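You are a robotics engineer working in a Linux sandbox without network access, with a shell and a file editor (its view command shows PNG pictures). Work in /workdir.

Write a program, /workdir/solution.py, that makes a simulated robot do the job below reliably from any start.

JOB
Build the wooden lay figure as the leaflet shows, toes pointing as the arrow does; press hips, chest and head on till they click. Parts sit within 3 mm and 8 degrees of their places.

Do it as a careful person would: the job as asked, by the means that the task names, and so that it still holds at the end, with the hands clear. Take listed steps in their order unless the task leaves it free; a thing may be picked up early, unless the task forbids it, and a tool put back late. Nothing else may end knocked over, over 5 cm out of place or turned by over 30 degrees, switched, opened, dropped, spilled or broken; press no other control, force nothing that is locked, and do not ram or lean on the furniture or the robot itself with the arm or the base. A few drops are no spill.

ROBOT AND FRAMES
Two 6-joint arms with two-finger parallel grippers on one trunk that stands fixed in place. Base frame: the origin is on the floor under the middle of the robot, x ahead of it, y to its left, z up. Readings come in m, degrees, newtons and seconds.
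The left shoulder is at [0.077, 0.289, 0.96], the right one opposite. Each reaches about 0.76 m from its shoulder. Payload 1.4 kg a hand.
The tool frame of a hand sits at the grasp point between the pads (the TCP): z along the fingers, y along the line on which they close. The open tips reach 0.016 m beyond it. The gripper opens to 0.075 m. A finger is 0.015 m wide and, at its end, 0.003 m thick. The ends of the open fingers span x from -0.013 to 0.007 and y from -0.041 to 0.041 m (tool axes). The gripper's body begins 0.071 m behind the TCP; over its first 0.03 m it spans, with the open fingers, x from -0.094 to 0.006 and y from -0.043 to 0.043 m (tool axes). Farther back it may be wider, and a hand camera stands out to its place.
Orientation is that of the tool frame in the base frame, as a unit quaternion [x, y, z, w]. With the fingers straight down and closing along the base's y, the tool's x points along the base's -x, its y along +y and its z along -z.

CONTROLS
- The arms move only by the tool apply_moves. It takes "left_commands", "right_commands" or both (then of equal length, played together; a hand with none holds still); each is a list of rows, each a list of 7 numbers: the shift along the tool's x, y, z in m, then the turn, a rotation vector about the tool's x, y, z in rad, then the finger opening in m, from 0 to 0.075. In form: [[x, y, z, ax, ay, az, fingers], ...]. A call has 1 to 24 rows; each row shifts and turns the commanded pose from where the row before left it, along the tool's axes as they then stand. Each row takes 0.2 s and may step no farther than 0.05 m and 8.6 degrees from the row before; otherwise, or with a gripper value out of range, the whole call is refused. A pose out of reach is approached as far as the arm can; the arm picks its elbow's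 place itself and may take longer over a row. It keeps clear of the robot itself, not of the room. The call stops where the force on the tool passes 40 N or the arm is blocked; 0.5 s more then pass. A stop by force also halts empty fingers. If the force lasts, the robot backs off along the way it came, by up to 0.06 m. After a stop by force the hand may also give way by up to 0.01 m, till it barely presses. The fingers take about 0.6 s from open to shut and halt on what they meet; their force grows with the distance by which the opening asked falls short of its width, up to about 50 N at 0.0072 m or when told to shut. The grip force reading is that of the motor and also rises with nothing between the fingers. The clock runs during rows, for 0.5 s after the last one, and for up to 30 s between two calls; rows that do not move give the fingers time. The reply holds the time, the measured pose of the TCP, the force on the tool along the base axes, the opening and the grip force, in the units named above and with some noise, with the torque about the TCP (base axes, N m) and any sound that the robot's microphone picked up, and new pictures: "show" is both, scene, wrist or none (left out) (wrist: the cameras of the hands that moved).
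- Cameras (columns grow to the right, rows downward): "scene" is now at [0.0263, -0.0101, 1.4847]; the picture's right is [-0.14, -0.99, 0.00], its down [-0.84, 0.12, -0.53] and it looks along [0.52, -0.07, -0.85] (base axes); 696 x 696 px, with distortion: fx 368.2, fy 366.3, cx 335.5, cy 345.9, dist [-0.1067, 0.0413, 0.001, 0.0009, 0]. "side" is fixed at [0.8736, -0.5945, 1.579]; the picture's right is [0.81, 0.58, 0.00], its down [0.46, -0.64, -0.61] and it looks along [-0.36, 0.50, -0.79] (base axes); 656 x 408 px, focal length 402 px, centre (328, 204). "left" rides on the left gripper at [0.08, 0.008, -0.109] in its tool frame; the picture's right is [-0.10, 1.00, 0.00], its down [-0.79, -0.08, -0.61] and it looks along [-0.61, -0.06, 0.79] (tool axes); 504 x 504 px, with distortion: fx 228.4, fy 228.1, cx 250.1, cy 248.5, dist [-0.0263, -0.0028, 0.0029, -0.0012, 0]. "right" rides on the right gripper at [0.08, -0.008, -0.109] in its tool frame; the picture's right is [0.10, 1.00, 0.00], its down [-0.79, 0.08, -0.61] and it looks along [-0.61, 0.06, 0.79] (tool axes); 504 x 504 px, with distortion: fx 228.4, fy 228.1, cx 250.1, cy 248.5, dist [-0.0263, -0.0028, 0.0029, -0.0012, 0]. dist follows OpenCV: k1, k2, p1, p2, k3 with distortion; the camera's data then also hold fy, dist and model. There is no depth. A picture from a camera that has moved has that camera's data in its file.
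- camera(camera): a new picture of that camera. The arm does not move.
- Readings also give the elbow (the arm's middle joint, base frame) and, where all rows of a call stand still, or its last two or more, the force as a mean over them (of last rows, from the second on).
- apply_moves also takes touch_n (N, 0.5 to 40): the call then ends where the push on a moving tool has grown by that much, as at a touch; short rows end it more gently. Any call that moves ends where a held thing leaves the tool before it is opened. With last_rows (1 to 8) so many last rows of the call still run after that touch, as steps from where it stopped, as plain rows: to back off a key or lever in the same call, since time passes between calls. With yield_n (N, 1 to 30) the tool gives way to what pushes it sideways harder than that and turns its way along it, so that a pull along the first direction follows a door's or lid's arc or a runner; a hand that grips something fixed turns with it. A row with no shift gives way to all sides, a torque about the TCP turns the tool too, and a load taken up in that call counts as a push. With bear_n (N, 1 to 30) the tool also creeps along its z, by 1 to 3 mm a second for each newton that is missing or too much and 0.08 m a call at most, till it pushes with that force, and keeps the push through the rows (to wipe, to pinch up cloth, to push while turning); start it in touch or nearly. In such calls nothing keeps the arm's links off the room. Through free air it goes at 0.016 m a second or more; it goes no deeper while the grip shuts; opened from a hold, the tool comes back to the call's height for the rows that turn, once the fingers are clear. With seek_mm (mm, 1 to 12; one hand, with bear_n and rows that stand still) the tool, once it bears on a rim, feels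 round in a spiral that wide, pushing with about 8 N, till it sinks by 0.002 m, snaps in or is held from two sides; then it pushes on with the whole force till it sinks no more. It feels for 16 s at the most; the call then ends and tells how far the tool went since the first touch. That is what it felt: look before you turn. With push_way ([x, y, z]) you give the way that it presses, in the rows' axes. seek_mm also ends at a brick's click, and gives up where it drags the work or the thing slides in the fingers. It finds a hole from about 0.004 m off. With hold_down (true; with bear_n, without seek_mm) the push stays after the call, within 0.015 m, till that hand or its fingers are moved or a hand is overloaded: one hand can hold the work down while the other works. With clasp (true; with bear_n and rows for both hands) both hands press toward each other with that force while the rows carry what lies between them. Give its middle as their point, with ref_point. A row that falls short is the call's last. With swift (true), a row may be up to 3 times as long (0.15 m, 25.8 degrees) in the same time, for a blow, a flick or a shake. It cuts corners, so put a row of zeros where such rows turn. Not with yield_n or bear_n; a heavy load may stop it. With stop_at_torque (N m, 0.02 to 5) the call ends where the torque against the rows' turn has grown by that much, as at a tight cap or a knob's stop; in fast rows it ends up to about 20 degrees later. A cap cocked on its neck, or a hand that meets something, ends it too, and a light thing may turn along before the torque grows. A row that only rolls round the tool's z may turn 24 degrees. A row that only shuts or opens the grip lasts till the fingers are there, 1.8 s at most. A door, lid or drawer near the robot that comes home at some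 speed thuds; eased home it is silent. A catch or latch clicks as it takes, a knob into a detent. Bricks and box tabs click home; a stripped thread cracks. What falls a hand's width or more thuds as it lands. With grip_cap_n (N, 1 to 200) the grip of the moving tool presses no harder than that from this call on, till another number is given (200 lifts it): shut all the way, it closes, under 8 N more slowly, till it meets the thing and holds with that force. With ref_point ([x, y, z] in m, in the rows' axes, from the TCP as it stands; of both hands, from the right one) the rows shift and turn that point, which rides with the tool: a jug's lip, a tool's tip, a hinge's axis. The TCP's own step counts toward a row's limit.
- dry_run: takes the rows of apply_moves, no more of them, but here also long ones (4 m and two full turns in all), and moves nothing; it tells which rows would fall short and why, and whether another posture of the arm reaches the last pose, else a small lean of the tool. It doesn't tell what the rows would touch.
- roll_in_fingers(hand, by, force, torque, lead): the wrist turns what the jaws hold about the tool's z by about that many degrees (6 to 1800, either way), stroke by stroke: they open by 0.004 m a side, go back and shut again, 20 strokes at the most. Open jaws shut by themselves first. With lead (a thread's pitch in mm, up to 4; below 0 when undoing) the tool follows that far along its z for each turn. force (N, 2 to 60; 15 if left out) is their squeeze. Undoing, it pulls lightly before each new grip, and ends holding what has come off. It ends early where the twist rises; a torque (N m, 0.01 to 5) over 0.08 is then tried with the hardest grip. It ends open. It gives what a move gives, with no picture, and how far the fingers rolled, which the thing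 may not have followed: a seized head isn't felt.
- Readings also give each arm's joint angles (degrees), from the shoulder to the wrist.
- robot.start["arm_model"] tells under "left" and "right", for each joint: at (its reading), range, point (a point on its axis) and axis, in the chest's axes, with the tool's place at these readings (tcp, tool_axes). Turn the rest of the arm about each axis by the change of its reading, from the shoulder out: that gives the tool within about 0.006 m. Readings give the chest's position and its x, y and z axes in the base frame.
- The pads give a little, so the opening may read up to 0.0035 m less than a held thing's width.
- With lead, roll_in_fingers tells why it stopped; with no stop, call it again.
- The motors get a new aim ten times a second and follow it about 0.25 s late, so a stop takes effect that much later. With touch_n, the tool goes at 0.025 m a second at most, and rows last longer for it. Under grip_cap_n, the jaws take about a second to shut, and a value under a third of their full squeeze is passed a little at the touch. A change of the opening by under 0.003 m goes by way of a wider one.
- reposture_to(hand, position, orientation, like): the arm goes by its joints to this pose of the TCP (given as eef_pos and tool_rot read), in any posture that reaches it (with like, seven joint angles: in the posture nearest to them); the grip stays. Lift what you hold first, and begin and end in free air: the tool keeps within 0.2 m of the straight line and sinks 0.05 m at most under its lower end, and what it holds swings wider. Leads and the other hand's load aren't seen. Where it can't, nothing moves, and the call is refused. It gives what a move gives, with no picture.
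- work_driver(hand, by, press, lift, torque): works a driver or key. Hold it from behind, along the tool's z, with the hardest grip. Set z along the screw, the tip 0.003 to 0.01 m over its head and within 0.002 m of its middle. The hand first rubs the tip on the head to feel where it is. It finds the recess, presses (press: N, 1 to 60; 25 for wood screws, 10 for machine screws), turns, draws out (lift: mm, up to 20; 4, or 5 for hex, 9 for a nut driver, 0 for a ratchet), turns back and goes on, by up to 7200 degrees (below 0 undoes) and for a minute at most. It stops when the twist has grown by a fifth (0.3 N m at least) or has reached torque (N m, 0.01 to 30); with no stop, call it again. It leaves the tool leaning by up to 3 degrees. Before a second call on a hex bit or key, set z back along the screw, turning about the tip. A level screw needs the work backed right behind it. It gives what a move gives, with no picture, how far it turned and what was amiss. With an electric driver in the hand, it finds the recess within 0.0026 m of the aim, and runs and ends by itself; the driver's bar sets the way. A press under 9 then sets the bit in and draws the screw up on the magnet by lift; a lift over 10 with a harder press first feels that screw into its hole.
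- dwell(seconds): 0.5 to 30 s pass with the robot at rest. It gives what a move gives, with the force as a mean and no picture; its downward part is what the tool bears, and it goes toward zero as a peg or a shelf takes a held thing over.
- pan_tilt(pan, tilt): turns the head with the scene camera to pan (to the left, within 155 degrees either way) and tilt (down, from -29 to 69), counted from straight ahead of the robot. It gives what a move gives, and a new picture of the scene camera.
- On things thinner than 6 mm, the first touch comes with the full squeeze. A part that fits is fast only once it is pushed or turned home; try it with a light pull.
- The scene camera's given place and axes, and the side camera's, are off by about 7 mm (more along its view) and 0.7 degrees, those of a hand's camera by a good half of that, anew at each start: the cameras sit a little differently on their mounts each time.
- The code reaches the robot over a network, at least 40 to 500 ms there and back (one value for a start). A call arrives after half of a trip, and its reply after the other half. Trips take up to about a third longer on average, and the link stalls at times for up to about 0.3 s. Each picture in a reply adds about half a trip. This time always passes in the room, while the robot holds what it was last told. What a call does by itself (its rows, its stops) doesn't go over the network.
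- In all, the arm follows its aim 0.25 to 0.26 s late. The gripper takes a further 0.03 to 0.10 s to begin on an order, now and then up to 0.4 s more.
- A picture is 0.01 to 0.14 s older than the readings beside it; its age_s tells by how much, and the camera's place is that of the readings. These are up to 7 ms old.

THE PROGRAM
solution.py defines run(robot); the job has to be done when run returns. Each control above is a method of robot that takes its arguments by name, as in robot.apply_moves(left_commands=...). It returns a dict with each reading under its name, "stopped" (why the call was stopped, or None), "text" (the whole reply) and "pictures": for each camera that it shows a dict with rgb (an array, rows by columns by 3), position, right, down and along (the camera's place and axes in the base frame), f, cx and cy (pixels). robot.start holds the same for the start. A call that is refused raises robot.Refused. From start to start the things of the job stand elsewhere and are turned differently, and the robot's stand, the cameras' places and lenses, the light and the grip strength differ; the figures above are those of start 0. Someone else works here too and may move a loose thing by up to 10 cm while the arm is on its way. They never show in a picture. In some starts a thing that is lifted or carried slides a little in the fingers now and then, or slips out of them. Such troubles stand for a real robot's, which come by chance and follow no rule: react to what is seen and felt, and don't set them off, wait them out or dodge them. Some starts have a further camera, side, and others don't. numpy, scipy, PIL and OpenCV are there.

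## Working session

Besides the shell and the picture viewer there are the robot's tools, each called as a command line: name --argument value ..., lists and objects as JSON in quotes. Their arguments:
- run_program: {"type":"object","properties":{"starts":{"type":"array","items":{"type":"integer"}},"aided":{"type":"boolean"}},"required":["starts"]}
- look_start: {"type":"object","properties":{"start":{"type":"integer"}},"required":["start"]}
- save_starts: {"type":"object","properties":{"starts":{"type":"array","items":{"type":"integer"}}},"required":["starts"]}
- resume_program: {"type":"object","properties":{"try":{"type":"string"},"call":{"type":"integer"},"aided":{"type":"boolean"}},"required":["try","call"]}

Start 0 reads:
time: 0.0
left_eef_pos: [0.3137, 0.1121, 0.9616]
left_tool_rot: [0.002, 1.0, -0.003, -0.001]
left_contact_force: [0.0, -0.3, -1.2]
left_ft_torque: [0.03, -0.02, 0.0]
left_opening: 0.0749
left_finger_force: 0.1
left_joint angles: [32.1, 17.6, 0.0, 88.4, 73.9, 89.7, 32.0]
left_elbow: [0.1425, 0.2468, 1.2113]
right_eef_pos: [0.2509, -0.476, 0.9909]
right_tool_rot: [0.002, 1.0, -0.01, -0.001]
right_contact_force: [-0.2, 0.3, 0.4]
right_ft_torque: [0.0, 0.05, 0.0]
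right_opening: 0.0749
right_finger_force: 0.1
right_joint angles: [-36.3, 4.1, 0.0, 97.8, 77.5, 90.9, -36.2]
right_elbow: [0.0918, -0.3224, 1.2266]
chest position: [0.0001, 0.0002, 0.9599]
chest axes: [[1.0, 0.0, 0.0], [0.0, 1.0, 0.0], [0.0, 0.0, 1.0]]
head pan, tilt: [-7.9, 58.2]
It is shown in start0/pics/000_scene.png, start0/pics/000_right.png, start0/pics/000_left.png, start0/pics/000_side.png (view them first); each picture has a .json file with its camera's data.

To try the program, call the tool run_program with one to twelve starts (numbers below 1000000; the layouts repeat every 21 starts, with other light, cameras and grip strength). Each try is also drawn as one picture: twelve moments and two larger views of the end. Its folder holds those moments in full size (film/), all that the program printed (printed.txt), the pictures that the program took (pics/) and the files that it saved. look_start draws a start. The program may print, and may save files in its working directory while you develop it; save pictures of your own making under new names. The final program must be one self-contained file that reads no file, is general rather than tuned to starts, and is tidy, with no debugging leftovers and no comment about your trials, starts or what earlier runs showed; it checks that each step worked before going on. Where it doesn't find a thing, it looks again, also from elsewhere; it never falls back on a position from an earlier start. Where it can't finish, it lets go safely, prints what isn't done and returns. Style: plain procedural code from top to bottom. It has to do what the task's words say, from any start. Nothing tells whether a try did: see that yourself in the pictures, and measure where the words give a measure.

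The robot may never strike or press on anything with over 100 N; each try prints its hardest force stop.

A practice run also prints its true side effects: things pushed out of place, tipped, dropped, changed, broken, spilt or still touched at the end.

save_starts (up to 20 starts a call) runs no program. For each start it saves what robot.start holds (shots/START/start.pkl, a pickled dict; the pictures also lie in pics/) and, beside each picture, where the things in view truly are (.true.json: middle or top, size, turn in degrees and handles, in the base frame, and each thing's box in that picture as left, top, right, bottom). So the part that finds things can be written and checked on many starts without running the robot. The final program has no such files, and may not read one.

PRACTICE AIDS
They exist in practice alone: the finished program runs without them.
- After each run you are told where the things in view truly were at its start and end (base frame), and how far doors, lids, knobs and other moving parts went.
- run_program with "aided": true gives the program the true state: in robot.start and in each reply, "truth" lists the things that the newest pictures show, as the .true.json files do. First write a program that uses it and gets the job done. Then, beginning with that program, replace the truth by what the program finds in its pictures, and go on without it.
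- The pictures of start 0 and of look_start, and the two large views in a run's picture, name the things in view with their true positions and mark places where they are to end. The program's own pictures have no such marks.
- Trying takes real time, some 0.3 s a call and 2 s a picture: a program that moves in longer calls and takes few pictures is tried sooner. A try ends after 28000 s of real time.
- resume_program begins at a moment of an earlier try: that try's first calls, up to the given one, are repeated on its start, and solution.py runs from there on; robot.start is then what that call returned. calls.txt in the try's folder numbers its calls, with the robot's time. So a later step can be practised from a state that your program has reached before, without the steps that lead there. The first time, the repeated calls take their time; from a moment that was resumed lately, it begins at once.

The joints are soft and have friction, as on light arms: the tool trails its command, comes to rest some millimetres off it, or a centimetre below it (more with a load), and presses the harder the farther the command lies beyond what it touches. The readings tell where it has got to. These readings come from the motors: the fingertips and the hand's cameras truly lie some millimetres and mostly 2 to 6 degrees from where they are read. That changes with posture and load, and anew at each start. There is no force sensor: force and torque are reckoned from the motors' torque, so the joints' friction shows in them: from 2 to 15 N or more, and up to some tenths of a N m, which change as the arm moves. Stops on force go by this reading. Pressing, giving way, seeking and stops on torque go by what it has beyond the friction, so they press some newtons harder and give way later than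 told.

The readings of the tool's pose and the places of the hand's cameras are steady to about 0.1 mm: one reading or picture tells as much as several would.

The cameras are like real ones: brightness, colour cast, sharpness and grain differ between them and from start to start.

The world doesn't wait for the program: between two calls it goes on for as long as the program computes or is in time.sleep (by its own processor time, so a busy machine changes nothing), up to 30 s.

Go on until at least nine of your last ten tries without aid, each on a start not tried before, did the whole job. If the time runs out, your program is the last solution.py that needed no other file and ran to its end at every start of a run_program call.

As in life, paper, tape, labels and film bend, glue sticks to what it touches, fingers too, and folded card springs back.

```bash
cd /workdir; ls -laR . | head -60; for f in start0/pics/*.json; do echo $f; cat $f; echo; done; nproc; free -g; python3 -c "import cv2, scipy, numpy; print(cv2.__version__, scipy.__version__, numpy.__version__)"; pip list 2>/dev/null
```

```text
.:
total 16
drwxr-xr-x  4 agent agent 4096 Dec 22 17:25 .
drwxr-xr-x 22 root  root  4096 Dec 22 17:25 ..
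drwxr-xr-x  2 agent agent 4096 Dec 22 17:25 pics
drwxr-xr-x  3 agent agent 4096 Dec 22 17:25 start0

./pics:
total 8
drwxr-xr-x 2 agent agent 4096 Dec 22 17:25 .
drwxr-xr-x 4 agent agent 4096 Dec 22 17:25 ..

./start0:
total 12
drwxr-xr-x 3 agent agent 4096 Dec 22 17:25 .
drwxr-xr-x 4 agent agent 4096 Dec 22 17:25 ..
drwxr-xr-x 2 agent agent 4096 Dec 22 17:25 pics

./start0/pics:
total 1648
drwxr-xr-x 2 agent agent   4096 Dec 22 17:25 .
drwxr-xr-x 3 agent agent   4096 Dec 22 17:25 ..
-rw-r--r-- 1 agent agent    277 Jan  1  1970 000_left.json
-rw-r--r-- 1 agent agent 308197 Jan  1  1970 000_left.png
-rw-r--r-- 1 agent agent    275 Jan  1  1970 000_right.json
-rw-r--r-- 1 agent agent 309398 Jan  1  1970 000_right.png
-rw-r--r-- 1 agent agent    276 Jan  1  1970 000_scene.json
-rw-r--r-- 1 agent agent 601173 Jan  1  1970 000_scene.png
-rw-r--r-- 1 agent agent    197 Jan  1  1970 000_side.json
-rw-r--r-- 1 agent agent 434567 Jan  1  1970 000_side.png
start0/pics/000_left.json
{"position": [0.2345, 0.1204, 1.0711], "right": [0.0997, 0.995, -0.0063], "down": [0.7873, -0.0751, 0.612], "along": [0.6084, -0.066, -0.7908], "f": 228.4, "cx": 250.1, "cy": 248.5, "fy": 228.1, "dist": [-0.0263, -0.0028, 0.0029, -0.0012, 0], "model": "radial", "age_s": 0.036}
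start0/pics/000_right.json
{"position": [0.1707, -0.4818, 1.1], "right": [-0.0952, 0.9953, -0.0188], "down": [0.7876, 0.0869, 0.61], "along": [0.6088, 0.0432, -0.7922], "f": 228.4, "cx": 250.1, "cy": 248.5, "fy": 228.1, "dist": [-0.0263, -0.0028, 0.0029, -0.0012, 0], "model": "radial", "age_s": 0.047}
start0/pics/000_scene.json
{"position": [0.0263, -0.0101, 1.4847], "right": [-0.1377, -0.9905, 0.0], "down": [-0.842, 0.1171, -0.5266], "along": [0.5216, -0.0725, -0.8501], "f": 368.2, "cx": 335.5, "cy": 345.9, "fy": 366.3, "dist": [-0.1067, 0.0413, 0.001, 0.0009, 0], "model": "radial", "age_s": 0.042}
start0/pics/000_side.json
{"position": [0.8736, -0.5945, 1.579], "right": [0.8112, 0.5847, 0.0], "down": [0.4619, -0.6408, -0.6132], "along": [-0.3585, 0.4974, -0.7899], "f": 401.5, "cx": 328.0, "cy": 204.0, "age_s": 0.037}
2
               total        used        free      shared  buff/cache   available
Mem:               3           0           3           0           0           3
Swap:              0           0           0
4.12.0 1.16.1 2.3.5
```

View /workdir/start0/pics/000_scene.png

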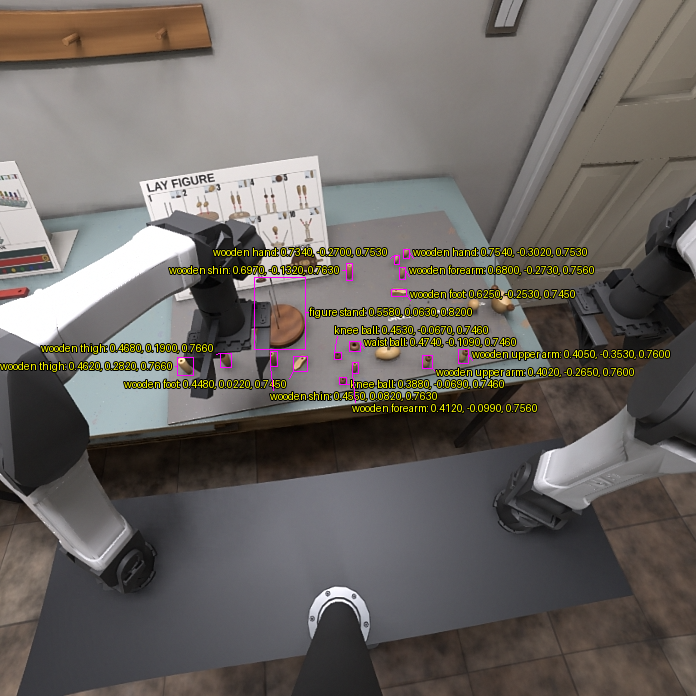

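View /workdir/start0/pics/000_right.png

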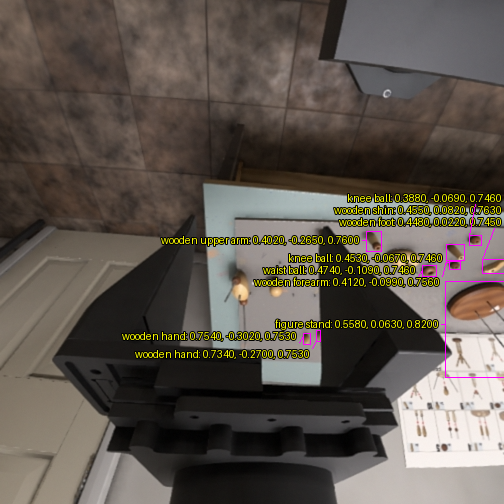

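View /workdir/start0/pics/000_left.png

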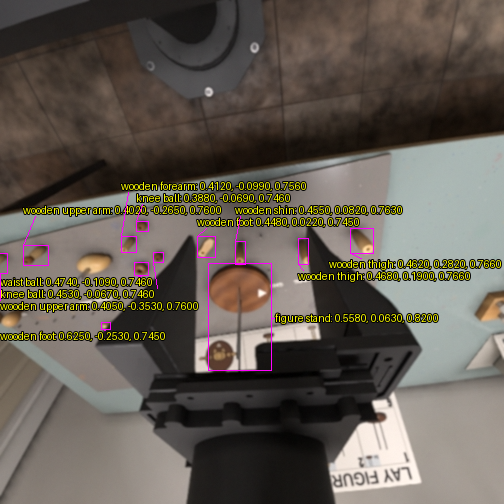

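View /workdir/start0/pics/000_side.png

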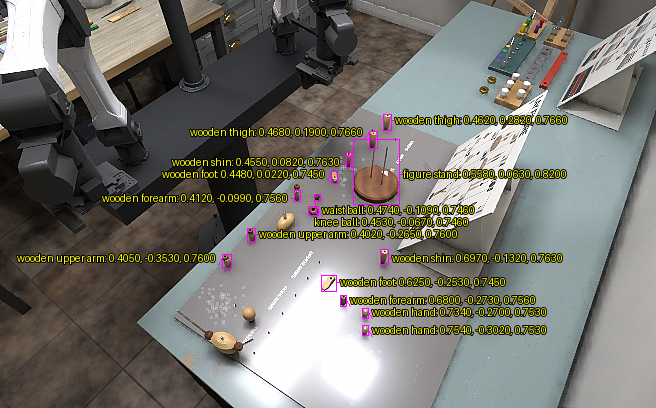

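save_starts --starts '[0,1,2,3,4,5,6,7,8,9,10,11,12,13,14,15,16,17,18,19]'

```text
shots/0: start.pkl, pics/000_scene.true.json, pics/000_right.true.json, pics/000_left.true.json, pics/000_side.true.json
shots/1: start.pkl, pics/000_scene.true.json, pics/000_right.true.json, pics/000_left.true.json, pics/000_side.true.json
shots/2: start.pkl, pics/000_scene.true.json, pics/000_right.true.json, pics/000_left.true.json, pics/000_side.true.json
shots/3: start.pkl, pics/000_scene.true.json, pics/000_right.true.json, pics/000_left.true.json, pics/000_side.true.json
shots/4: start.pkl, pics/000_scene.true.json, pics/000_right.true.json, pics/000_left.true.json, pics/000_side.true.json
shots/5: start.pkl, pics/000_scene.true.json, pics/000_right.true.json, pics/000_left.true.json, pics/000_side.true.json
shots/6: start.pkl, pics/000_scene.true.json, pics/000_right.true.json, pics/000_left.true.json, pics/000_side.true.json
shots/7: start.pkl, pics/000_scene.true.json, pics/000_right.true.json, pics/000_left.true.json, pics/000_side.true.json
shots/8: start.pkl, pics/000_scene.true.json, pics/000_right.true.json, pics/000_left.true.json, pics/000_side.true.json
shots/9: start.pkl, pics/000_scene.true.json, pics/000_right.true.json, pics/000_left.true.json, pics/000_side.true.json
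shots/10: start.pkl, pics/000_scene.true.json, pics/000_right.true.json, pics/000_left.true.json, pics/000_side.true.json
shots/11: start.pkl, pics/000_scene.true.json, pics/000_right.true.json, pics/000_left.true.json, pics/000_side.true.json
shots/12: start.pkl, pics/000_scene.true.json, pics/000_right.true.json, pics/000_left.true.json, pics/000_side.true.json
shots/13: start.pkl, pics/000_scene.true.json, pics/000_right.true.json, pics/000_left.true.json, pics/000_side.true.json
shots/14: start.pkl, pics/000_scene.true.json, pics/000_right.true.json, pics/000_left.true.json, pics/000_side.true.json
shots/15: start.pkl, pics/000_scene.true.json, pics/000_right.true.json, pics/000_left.true.json, pics/000_side.true.json
shots/16: start.pkl, pics/000_scene.true.json, pics/000_right.true.json, pics/000_left.true.json, pics/000_side.true.json
shots/17: start.pkl, pics/000_scene.true.json, pics/000_right.true.json, pics/000_left.true.json, pics/000_side.true.json
shots/18: start.pkl, pics/000_scene.true.json, pics/000_right.true.json, pics/000_left.true.json, pics/000_side.true.json
shots/19: start.pkl, pics/000_scene.true.json, pics/000_right.true.json, pics/000_left.true.json, pics/000_side.true.json
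```

```bash
cd /workdir; ls -la shots/0 shots/0/pics; cat shots/0/pics/000_scene.true.json; echo; cat shots/0/pics/000_side.true.json | head -c 1500; python3 -c "
import pickle
s=pickle.load(open('shots/0/start.pkl','rb'))
for k,v in s.items():
    if k=='pictures':
        for c,p in v.items(): print(c,{a:(b if a!='rgb' else b.shape) for a,b in p.items()})
    else: print(k,':',v)
"
```

```text
shots/0:
total 3712
drwxr-xr-x  3 agent agent    4096 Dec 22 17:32 .
drwxr-xr-x 22 agent agent    4096 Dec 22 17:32 ..
drwxr-xr-x  2 agent agent    4096 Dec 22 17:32 pics
-rw-r--r--  1 agent agent 3785750 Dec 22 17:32 start.pkl

shots/0/pics:
total 1616
drwxr-xr-x 2 agent agent   4096 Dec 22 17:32 .
drwxr-xr-x 3 agent agent   4096 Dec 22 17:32 ..
-rw-r--r-- 1 agent agent    277 Jan  1  1970 000_left.json
-rw-r--r-- 1 agent agent 294756 Jan  1  1970 000_left.png
-rw-r--r-- 1 agent agent   2690 Jan  1  1970 000_left.true.json
-rw-r--r-- 1 agent agent    275 Jan  1  1970 000_right.json
-rw-r--r-- 1 agent agent 303630 Jan  1  1970 000_right.png
-rw-r--r-- 1 agent agent   2636 Jan  1  1970 000_right.true.json
-rw-r--r-- 1 agent agent    276 Jan  1  1970 000_scene.json
-rw-r--r-- 1 agent agent 594140 Jan  1  1970 000_scene.png
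-rw-r--r-- 1 agent agent   2810 Jan  1  1970 000_scene.true.json
-rw-r--r-- 1 agent agent    197 Jan  1  1970 000_side.json
-rw-r--r-- 1 agent agent 410300 Jan  1  1970 000_side.png
-rw-r--r-- 1 agent agent   2781 Jan  1  1970 000_side.true.json
{"time_s": 0.0, "things": [{"name": "figure stand", "centre": [0.558, 0.063, 0.82], "size": [0.124, 0.124, 0.163], "yaw": 174.0, "tilt": 0, "foot_top_z": [0.739, 0.902], "box": [254, 277, 305, 349]}, {"name": "waist ball", "centre": [0.474, -0.109, 0.746], "size": [0.027, 0.027, 0.014], "yaw": 147.0, "tilt": 0, "foot_top_z": [0.739, 0.753], "box": [349, 341, 360, 351]}, {"name": "wooden foot", "centre": [0.448, 0.022, 0.745], "size": [0.018, 0.042, 0.013], "yaw": -137.0, "tilt": 0, "foot_top_z": [0.739, 0.752], "box": [293, 356, 307, 371]}, {"name": "wooden shin", "centre": [0.455, 0.082, 0.763], "size": [0.017, 0.017, 0.049], "yaw": 85.0, "tilt": 0, "foot_top_z": [0.739, 0.788], "box": [270, 351, 277, 366]}, {"name": "knee ball", "centre": [0.453, -0.067, 0.746], "size": [0.018, 0.018, 0.014], "yaw": 142.0, "tilt": 0, "foot_top_z": [0.739, 0.753], "box": [334, 352, 341, 359]}, {"name": "wooden thigh", "centre": [0.462, 0.282, 0.766], "size": [0.022, 0.022, 0.054], "yaw": -128.0, "tilt": 0, "foot_top_z": [0.739, 0.793], "box": [177, 357, 193, 375]}, {"name": "wooden upper arm", "centre": [0.402, -0.265, 0.76], "size": [0.016, 0.016, 0.042], "yaw": 102.0, "tilt": 0, "foot_top_z": [0.739, 0.781], "box": [422, 355, 432, 368]}, {"name": "wooden forearm", "centre": [0.68, -0.273, 0.756], "size": [0.014, 0.014, 0.035], "yaw": 101.0, "tilt": 0, "foot_top_z": [0.739, 0.774], "box": [399, 267, 405, 279]}, {"name": "wooden hand", "centre": [0.734, -0.27, 0.753], "size": [0.018, 0.013, 0.029], "yaw": -39.0, "tilt": 0, "foot_top_z": [0.739,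 0.768], "box": [394, 255, 399, 264]}, {"name": "wooden foot", "centre": [0.625, -0.253, 0.745], "size": [0.018, 0.042, 0.013], "yaw": -4.0, "tilt": 0, "foot_top_z": [0.739, 0.752], "box": [391, 289, 406, 296]}, {"name": "wooden shin", "centre": [0.697, -0.132, 0.763], "size": [0.017, 0.017, 0.049], "yaw": 93.0, "tilt": 0, "foot_top_z": [0.739, 0.788], "box": [346, 263, 352, 280]}, {"name": "knee ball", "centre": [0.388, -0.069, 0.746], "size": [0.018, 0.018, 0.014], "yaw": 2.0, "tilt": 0, "foot_top_z": [0.739, 0.753], "box": [339, 377, 346, 384]}, {"name": "wooden thigh", "centre": [0.468, 0.19, 0.766], "size": [0.022, 0.022, 0.054], "yaw": 153.0, "tilt": 0, "foot_top_z": [0.739, 0.793], "box": [220, 353, 231, 367]}, {"name": "wooden upper arm", "centre": [0.405, -0.353, 0.76], "size": [0.016, 0.016, 0.042], "yaw": 118.0, "tilt": 0, "foot_top_z": [0.739, 0.781], "box": [458, 349, 468, 363]}, {"name": "wooden forearm", "centre": [0.412, -0.099, 0.756], "size": [0.014, 0.014, 0.035], "yaw": 77.0, "tilt": 0, "foot_top_z": [0.739, 0.774], "box": [352, 362, 358, 373]}, {"name": "wooden hand", "centre": [0.754, -0.302, 0.753], "size": [0.018, 0.013, 0.029], "yaw": 118.0, "tilt": 0, "foot_top_z": [0.739, 0.768], "box": [403, 249, 409, 258]}]}
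{"time_s": 0.0, "things": [{"name": "figure stand", "centre": [0.558, 0.063, 0.82], "size": [0.124, 0.124, 0.163], "yaw": 174.0, "tilt": 0, "foot_top_z": [0.739, 0.902], "box": [353, 139, 399, 204]}, {"name": "waist ball", "centre": [0.474, -0.109, 0.746], "size": [0.027, 0.027, 0.014], "yaw": 147.0, "tilt": 0, "foot_top_z": [0.739, 0.753], "box": [308, 206, 318, 215]}, {"name": "wooden foot", "centre": [0.448, 0.022, 0.745], "size": [0.018, 0.042, 0.013], "yaw": -137.0, "tilt": 0, "foot_top_z": [0.739, 0.752], "box": [331, 171, 337, 183]}, {"name": "wooden shin", "centre": [0.455, 0.082, 0.763], "size": [0.017, 0.017, 0.049], "yaw": 85.0, "tilt": 0, "foot_top_z": [0.739, 0.788], "box": [346, 152, 351, 167]}, {"name": "knee ball", "centre": [0.453, -0.067, 0.746], "size": [0.018, 0.018, 0.014], "yaw": 142.0, "tilt": 0, "foot_top_z": [0.739, 0.753], "box": [314, 194, 320, 200]}, {"name": "wooden thigh", "centre": [0.462, 0.282, 0.766], "size": [0.022, 0.022, 0.054], "yaw": -128.0, "tilt": 0, "foot_top_z": [0.739, 0.793], "box": [383, 114, 391, 130]}, {"name": "wooden upper arm", "centre": [0.402, -0.265, 0.76], "size": [0.016, 0.016, 0.042], "yaw": 102.0, "tilt": 0, "foot_top_z": [0.739, 0.781], "box": [247, 228, 255, 242]}, {"name": "wooden forearm", "centre": [0.68, -0.273, 0.756], "size": [0.014, 0.014, 0.035], "yaw": 101.0, "tilt": 0, "foot_top_z": [0.739, 0.774], "box": [340, 295, 346, 306]}, {"name": "wooden hand", "centre": [0.734, -0.27, 0.753], "size": [0.018, 0.013, stopped : None
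text : time: 0.0
left_eef_pos: [0.3137, 0.1121, 0.9616]
left_tool_rot: [0.002, 1.0, -0.003, -0.001]
left_contact_force: [0.0, -0.3, -1.2]
left_ft_torque: [0.03, -0.02, 0.0]
left_opening: 0.0749
left_finger_force: 0.1
left_joint angles: [32.1, 17.6, 0.0, 88.4, 73.9, 89.7, 32.0]
left_elbow: [0.1425, 0.2468, 1.2113]
right_eef_pos: [0.2509, -0.476, 0.9909]
right_tool_rot: [0.002, 1.0, -0.01, -0.001]
right_contact_force: [-0.2, 0.3, 0.4]
right_ft_torque: [0.0, 0.05, 0.0]
right_opening: 0.0749
right_finger_force: 0.1
right_joint angles: [-36.3, 4.1, 0.0, 97.8, 77.5, 90.9, -36.2]
right_elbow: [0.0918, -0.3224, 1.2266]
chest position: [0.0001, 0.0002, 0.9599]
chest axes: [[1.0, 0.0, 0.0], [0.0, 1.0, 0.0], [0.0, 0.0, 1.0]]
head pan, tilt: [-7.9, 58.2]
time : 0.0
left_eef_pos : [0.3137, 0.1121, 0.9616]
left_tool_rot : [0.002, 1.0, -0.003, -0.001]
left_contact_force : [0.0, -0.3, -1.2]
left_ft_torque : [0.03, -0.02, 0.0]
left_opening : 0.0749
left_finger_force : 0.1
left_joint angles : [32.1, 17.6, 0.0, 88.4, 73.9, 89.7, 32.0]
left_elbow : [0.1425, 0.2468, 1.2113]
right_eef_pos : [0.2509, -0.476, 0.9909]
right_tool_rot : [0.002, 1.0, -0.01, -0.001]
right_contact_force : [-0.2, 0.3, 0.4]
right_ft_torque : [0.0, 0.05, 0.0]
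right_opening : 0.0749
right_finger_force : 0.1
right_joint angles : [-36.3, 4.1, 0.0, 97.8, 77.5, 90.9, -36.2]
right_elbow : [0.0918, -0.3224, 1.2266]
chest position : [0.0001, 0.0002, 0.9599]
chest axes : [[1.0, 0.0, 0.0], [0.0, 1.0, 0.0], [0.0, 0.0, 1.0]]
head pan, tilt : [-7.9, 58.2]
scene {'position': array([ 0.0263, -0.0101,  1.4847]), 'right': array([-0.1377, -0.9905,  0.    ]), 'down': array([-0.842 ,  0.1171, -0.5266]), 'along': array([ 0.5216, -0.0725, -0.8501]), 'f': 368.2, 'cx': 335.5, 'cy': 345.9, 'fy': 366.3, 'dist': array([-0.1067,  0.0413,  0.001 ,  0.0009,  0.    ]), 'model': 'radial', 'age_s': 0.042, 'rgb': (696, 696, 3)}
right {'position': array([ 0.1707, -0.4818,  1.1   ]), 'right': array([-0.0952,  0.9953, -0.0188]), 'down': array([0.7876, 0.0869, 0.61  ]), 'along': array([ 0.6088,  0.0432, -0.7922]), 'f': 228.4, 'cx': 250.1, 'cy': 248.5, 'fy': 228.1, 'dist': array([-0.0263, -0.0028,  0.0029, -0.0012,  0.    ]), 'model': 'radial', 'age_s': 0.047, 'rgb': (504, 504, 3)}
left {'position': array([0.2345, 0.1204, 1.0711]), 'right': array([ 0.0997,  0.995 , -0.0063]), 'down': array([ 0.7873, -0.0751,  0.612 ]), 'along': array([ 0.6084, -0.066 , -0.7908]), 'f': 228.4, 'cx': 250.1, 'cy': 248.5, 'fy': 228.1, 'dist': array([-0.0263, -0.0028,  0.0029, -0.0012,  0.    ]), 'model': 'radial', 'age_s': 0.036, 'rgb': (504, 504, 3)}
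side {'position': array([ 0.8736, -0.5945,  1.579 ]), 'right': array([0.8112, 0.5847, 0.    ]), 'down': array([ 0.4619, -0.6408, -0.6132]), 'along': array([-0.3585,  0.4974, -0.7899]), 'f': 401.5, 'cx': 328.0, 'cy': 204.0, 'age_s': 0.037, 'rgb': (408, 656, 3)}
arm_model : {'left': {'at': [32.12, 17.61, 0.0, 88.41, 73.91, 89.66, 31.95], 'range': [[-148.0, 173.0], [-88.0, 118.0], [0.0, 0.0], [2.0, 175.0], [-88.0, 88.0], [2.0, 178.0], [-118.0, 118.0]], 'point': [[0.06, 0.3, -0.0409], [0.0769, 0.2893, 0.0], [0.0769, 0.2893, 0.0], [0.1446, 0.2469, 0.2516], [0.358, 0.1129, 0.2417], [0.3916, 0.0918, 0.1678], [0.358, 0.1126, 0.1324]], 'axis': [[0.0, 0.0, -1.0], [0.5317, 0.8469, 0.0], [0.0, 0.0, 0.0], [0.5317, 0.8469, 0.0], [0.5317, 0.8469, 0.0], [0.8469, -0.5317, 0.0014], [0.002, 0.0058, 1.0]], 'slides': [False, False, False, False, False, False, False], 'tcp': [0.3138, 0.112, 0.0015], 'tool_axes': [[-1.0, 0.003, 0.002], [0.003, 1.0, -0.0058], [-0.002, -0.0058, -1.0]]}, 'right': {'at': [-36.35, 4.14, 0.0, 97.84, 77.47, 90.94, -36.16], 'range': [[-148.0, 173.0], [-88.0, 118.0], [0.0, 0.0], [2.0, 175.0], [-88.0, 88.0], [2.0, 178.0], [-118.0, 118.0]], 'point': [[0.06, -0.3, -0.0409], [0.0761, -0.3118, 0.0], [0.0761, -0.3118, 0.0], [0.0915, -0.3231, 0.2633], [0.2945, -0.4725, 0.2711], [0.3269, -0.4964, 0.1975], [0.295, -0.4736, 0.1618]], 'axis': [[0.0, 0.0, 1.0], [0.5926, 0.8055, 0.0], [0.0, 0.0, 0.0], [0.5926, 0.8055, 0.0], [0.5926, 0.8055, 0.0], [-0.8054, 0.5926, -0.0095], [-0.002, -0.0188, -0.9998]], 'slides': [False, False, False, False, False, False, False], 'tcp': [0.2508, -0.476, 0.031], 'tool_axes': [[-1.0, 0.0034, 0.002], [0.0034, 0.9998, -0.0188], [-0.002, -0.0188, -0.9998]]}}
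```

View /workdir/shots/0/pics/000_scene.png

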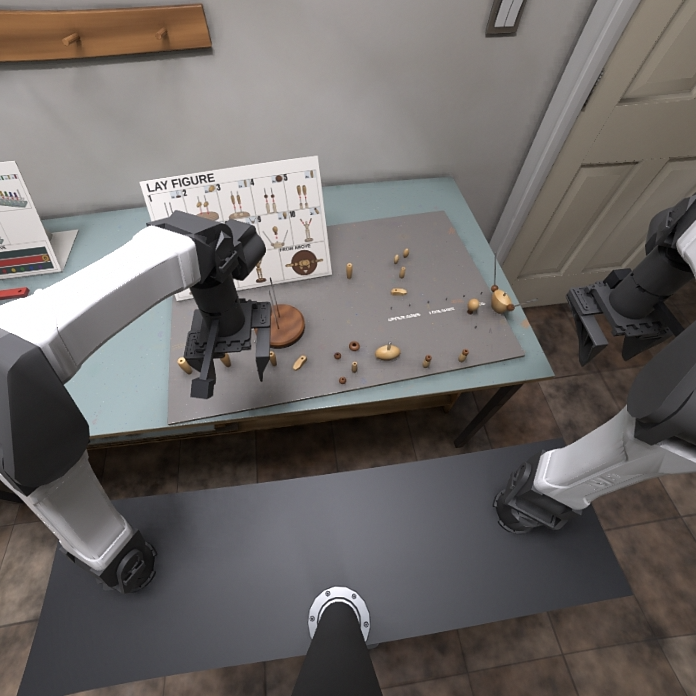

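```bash
cd /workdir; mkdir -p view tools; cat > tools/mont.py <<'E'
import sys, cv2, numpy as np
def mont(ims, cols, out, scale=1.0):
    h=max(i.shape[0] for i in ims); w=max(i.shape[1] for i in ims)
    rows=(len(ims)+cols-1)//cols
    M=np.zeros((rows*h,cols*w,3),np.uint8)
    for k,i in enumerate(ims):
        M[(k//cols)*h:(k//cols)*h+i.shape[0],(k%cols)*w:(k%cols)*w+i.shape[1]]=i
    if scale!=1: M=cv2.resize(M,None,fx=scale,fy=scale,interpolation=cv2.INTER_CUBIC if scale>1 else cv2.INTER_AREA)
    cv2.imwrite(out,M)
E
python3 -c "
import sys; sys.path.insert(0,'tools')
from mont import *
for g in range(3):
    ims=[]
    for s in range(1+g*6,7+g*6):
        i=cv2.imread(f'shots/{s}/pics/000_scene.png'); i=cv2.resize(i,(696,696))[80:520].copy(); cv2.putText(i,str(s),(5,25),0,1,(0,255,0),2); ims.append(i)
    mont(ims,2,f'view/m{g}.png')
"
python3 -c "
import pickle,json,glob
for s in range(20):
    d=pickle.load(open(f'shots/{s}/start.pkl','rb'))
    T={}
    for f in glob.glob(f'shots/{s}/pics/*.true.json'):
        for t in json.load(open(f))['things']: T[(t['name'],tuple(t['centre']))]=t
    st=[t for t in T.values() if t['name']=='figure stand']
    print(s,d['chest position'],{c:(p['rgb'].shape[:2],p['f']) for c,p in d['pictures'].items()}, st[0]['centre'] if st else None, st[0]['yaw'] if st else None, st[0]['size'], st[0]['foot_top_z'], len(T), sorted(set(k[0] for k in T)) if s<3 else '')
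"
```

```text
0 [0.0001, 0.0002, 0.9599] {'scene': ((696, 696), 368.2), 'right': ((504, 504), 228.4), 'left': ((504, 504), 228.4), 'side': ((408, 656), 401.5)} [0.558, 0.063, 0.82] 174.0 [0.124, 0.124, 0.163] [0.739, 0.902] 16 ['figure stand', 'knee ball', 'waist ball', 'wooden foot', 'wooden forearm', 'wooden hand', 'wooden shin', 'wooden thigh', 'wooden upper arm']
1 [0.0, -0.0, 0.9599] {'scene': ((696, 696), 306.5), 'right': ((504, 504), 228.4), 'left': ((504, 504), 228.4), 'side': ((408, 656), 502.9)} [0.575, -0.018, 0.82] -118.0 [0.124, 0.124, 0.163] [0.739, 0.902] 16 ['figure stand', 'knee ball', 'waist ball', 'wooden foot', 'wooden forearm', 'wooden hand', 'wooden shin', 'wooden thigh', 'wooden upper arm']
2 [0.0001, 0.0, 0.9599] {'scene': ((696, 696), 301.1), 'right': ((504, 504), 228.4), 'left': ((504, 504), 228.4), 'side': ((408, 656), 541.7)} [0.514, 0.058, 0.82] 91.0 [0.124, 0.124, 0.163] [0.739, 0.902] 16 ['figure stand', 'knee ball', 'waist ball', 'wooden foot', 'wooden forearm', 'wooden hand', 'wooden shin', 'wooden thigh', 'wooden upper arm']
3 [0.0001, -0.0001, 0.9601] {'scene': ((696, 696), 326.3), 'right': ((504, 504), 228.4), 'left': ((504, 504), 228.4), 'side': ((408, 656), 560.5)} [0.382, 0.083, 0.82] 122.0 [0.124, 0.124, 0.163] [0.739, 0.902] 16 
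4 [-0.0001, -0.0001, 0.96] {'scene': ((696, 696), 390.9), 'right': ((504, 504), 228.4), 'left': ((504, 504), 228.4), 'side': ((408, 656), 491.6)} [0.459, 0.073, 0.82] 74.0 [0.124, 0.124, 0.163] [0.739, 0.902] 16 
5 [0.0001, 0.0002, 0.9601] {'scene': ((696, 696), 295.6), 'right': ((504, 504), 228.4), 'left': ((504, 504), 228.4), 'side': ((408, 656), 560.5)} [0.485, 0.029, 0.82] -90.0 [0.124, 0.124, 0.163] [0.739, 0.902] 16 
6 [-0.0, 0.0001, 0.9601] {'scene': ((696, 696), 387.2), 'right': ((504, 504), 228.4), 'left': ((504, 504), 228.4), 'side': ((408, 656), 504.3)} [0.558, -0.068, 0.82] 162.0 [0.124, 0.124, 0.163] [0.739, 0.902] 16 
7 [0.0001, 0.0003, 0.96] {'scene': ((696, 696), 370.9), 'right': ((504, 504), 228.4), 'left': ((504, 504), 228.4), 'side': ((408, 656), 429.4)} [0.507, 0.035, 0.82] 57.0 [0.124, 0.124, 0.163] [0.739, 0.902] 16 
8 [0.0001, 0.0, 0.9601] {'scene': ((696, 696), 382.7), 'right': ((504, 504), 228.4), 'left': ((504, 504), 228.4), 'side': ((408, 656), 390.7)} [0.656, 0.095, 0.82] -93.0 [0.124, 0.124, 0.163] [0.739, 0.902] 16 
9 [-0.0, 0.0001, 0.96] {'scene': ((696, 696), 303.5), 'right': ((504, 504), 228.4), 'left': ((504, 504), 228.4), 'side': ((408, 656), 473.3)} [0.499, 0.048, 0.82] -172.0 [0.124, 0.124, 0.163] [0.739, 0.902] 16 
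10 [-0.0001, 0.0001, 0.96] {'scene': ((696, 696), 354.3), 'right': ((504, 504), 228.4), 'left': ((504, 504), 228.4), 'side': ((408, 656), 433.8)} [0.419, -0.057, 0.82] -133.0 [0.124, 0.124, 0.163] [0.739, 0.902] 16 
11 [0.0001, 0.0, 0.96] {'scene': ((696, 696), 324.6), 'right': ((504, 504), 228.4), 'left': ((504, 504), 228.4), 'side': ((408, 656), 520.8)} [0.575, -0.12, 0.82] -180.0 [0.124, 0.124, 0.163] [0.739, 0.902] 16 
12 [0.0001, 0.0001, 0.9601] {'scene': ((696, 696), 331.5), 'right': ((504, 504), 228.4), 'left': ((504, 504), 228.4), 'side': ((408, 656), 359.8)} [0.407, 0.089, 0.82] 41.0 [0.124, 0.124, 0.163] [0.739, 0.902] 16 
13 [0.0001, -0.0, 0.9599] {'scene': ((696, 696), 318.0), 'right': ((504, 504), 228.4), 'left': ((504, 504), 228.4), 'side': ((408, 656), 430.5)} [0.424, -0.026, 0.82] -85.0 [0.124, 0.124, 0.163] [0.739, 0.902] 16 
14 [-0.0, -0.0001, 0.9599] {'scene': ((696, 696), 397.0), 'right': ((504, 504), 228.4), 'left': ((504, 504), 228.4), 'side': ((408, 656), 560.5)} [0.509, -0.048, 0.82] 74.0 [0.124, 0.124, 0.163] [0.739, 0.902] 16 
15 [0.0, 0.0001, 0.9601] {'scene': ((696, 696), 361.8), 'right': ((504, 504), 228.4), 'left': ((504, 504), 228.4), 'side': ((408, 656), 401.7)} [0.594, -0.015, 0.82] -91.0 [0.124, 0.124, 0.163] [0.739, 0.902] 16 
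16 [-0.0, 0.0, 0.9599] {'scene': ((696, 696), 332.8), 'right': ((504, 504), 228.4), 'left': ((504, 504), 228.4), 'side': ((408, 656), 469.3)} [0.443, 0.004, 0.82] -34.0 [0.124, 0.124, 0.163] [0.739, 0.902] 16 
17 [-0.0001, 0.0001, 0.9599] {'scene': ((696, 696), 383.6), 'right': ((504, 504), 228.4), 'left': ((504, 504), 228.4), 'side': ((408, 656), 366.9)} [0.513, -0.134, 0.82] 80.0 [0.124, 0.124, 0.163] [0.739, 0.902] 16 
18 [-0.0001, 0.0001, 0.9602] {'scene': ((696, 696), 358.6), 'right': ((504, 504), 228.4), 'left': ((504, 504), 228.4), 'side': ((408, 656), 525.6)} [0.55, 0.104, 0.82] 147.0 [0.124, 0.124, 0.163] [0.739, 0.902] 16 
19 [-0.0001, -0.0001, 0.9598] {'scene': ((696, 696), 383.9), 'right': ((504, 504), 228.4), 'left': ((504, 504), 228.4), 'side': ((408, 656), 449.6)} [0.581, -0.057, 0.82] 175.0 [0.124, 0.124, 0.163] [0.739, 0.902] 16 
```

View /workdir/view/m0.png

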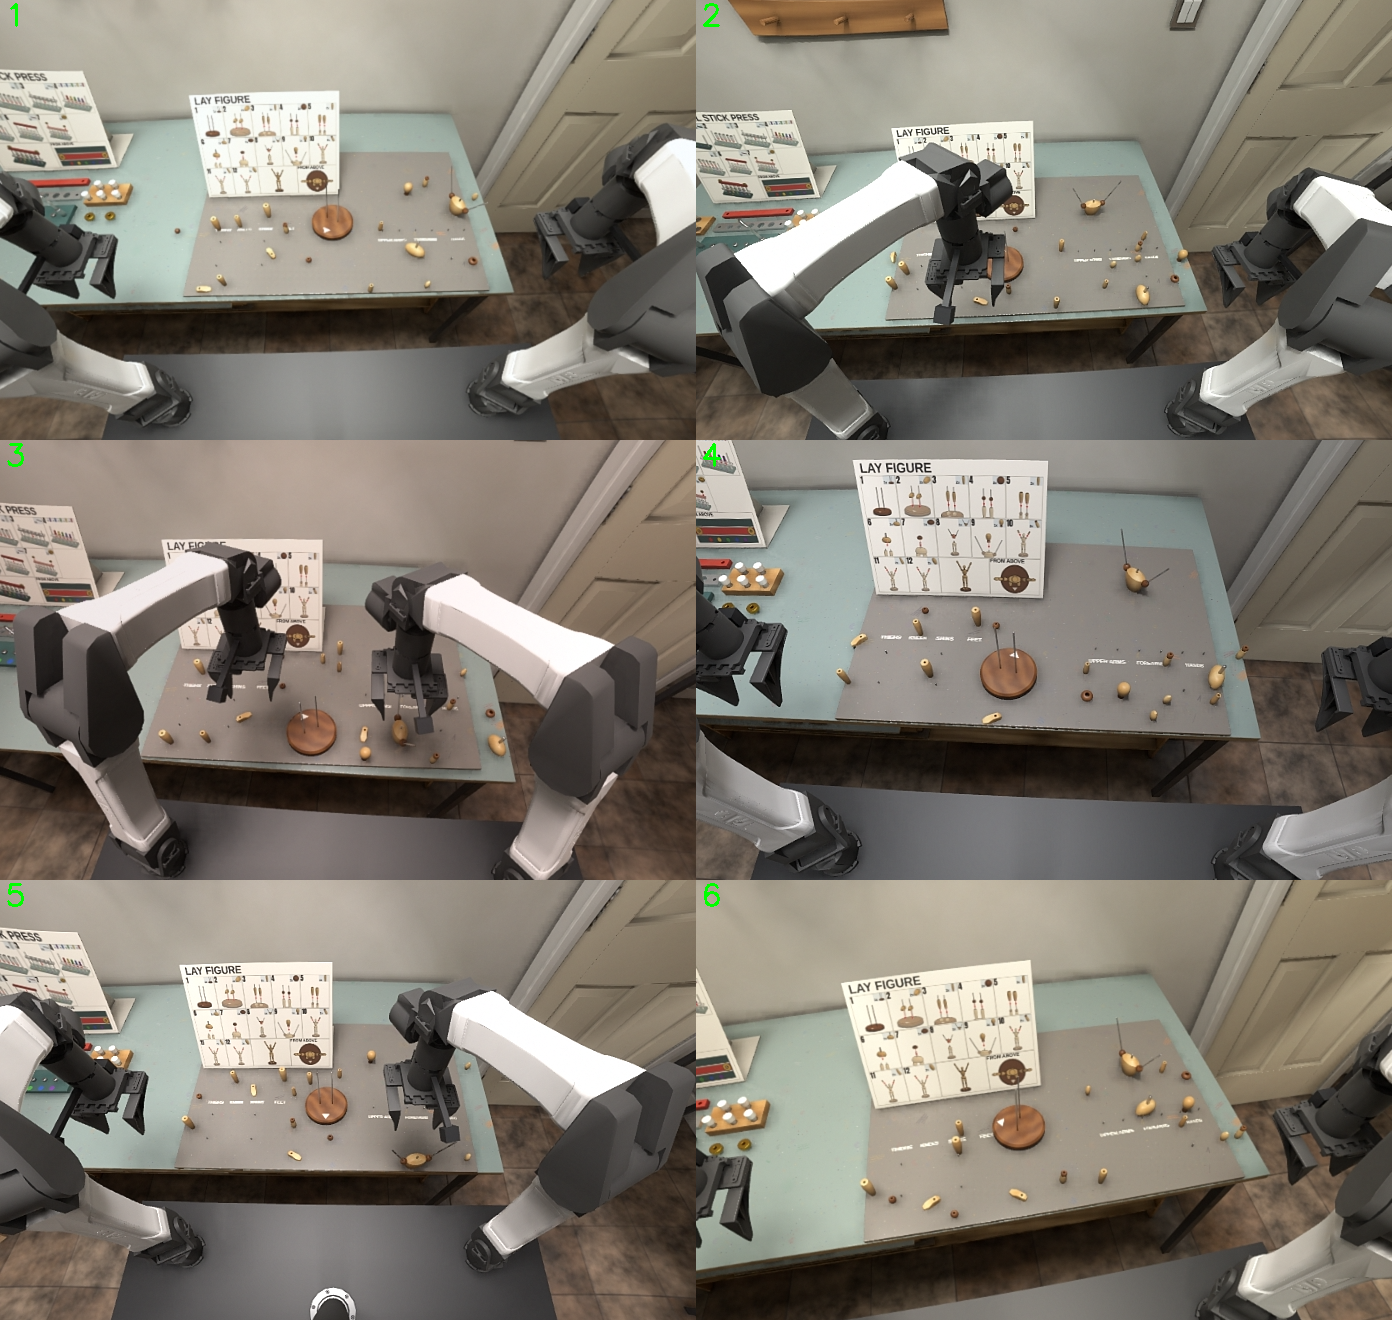

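```bash
cd /workdir; python3 -c "
import cv2
i=cv2.imread('shots/4/pics/000_scene.png')[90:250,145:365]
cv2.imwrite('view/leaf.png',cv2.resize(i,None,fx=6,fy=6,interpolation=cv2.INTER_CUBIC))
"
```

```text
(no output)
```

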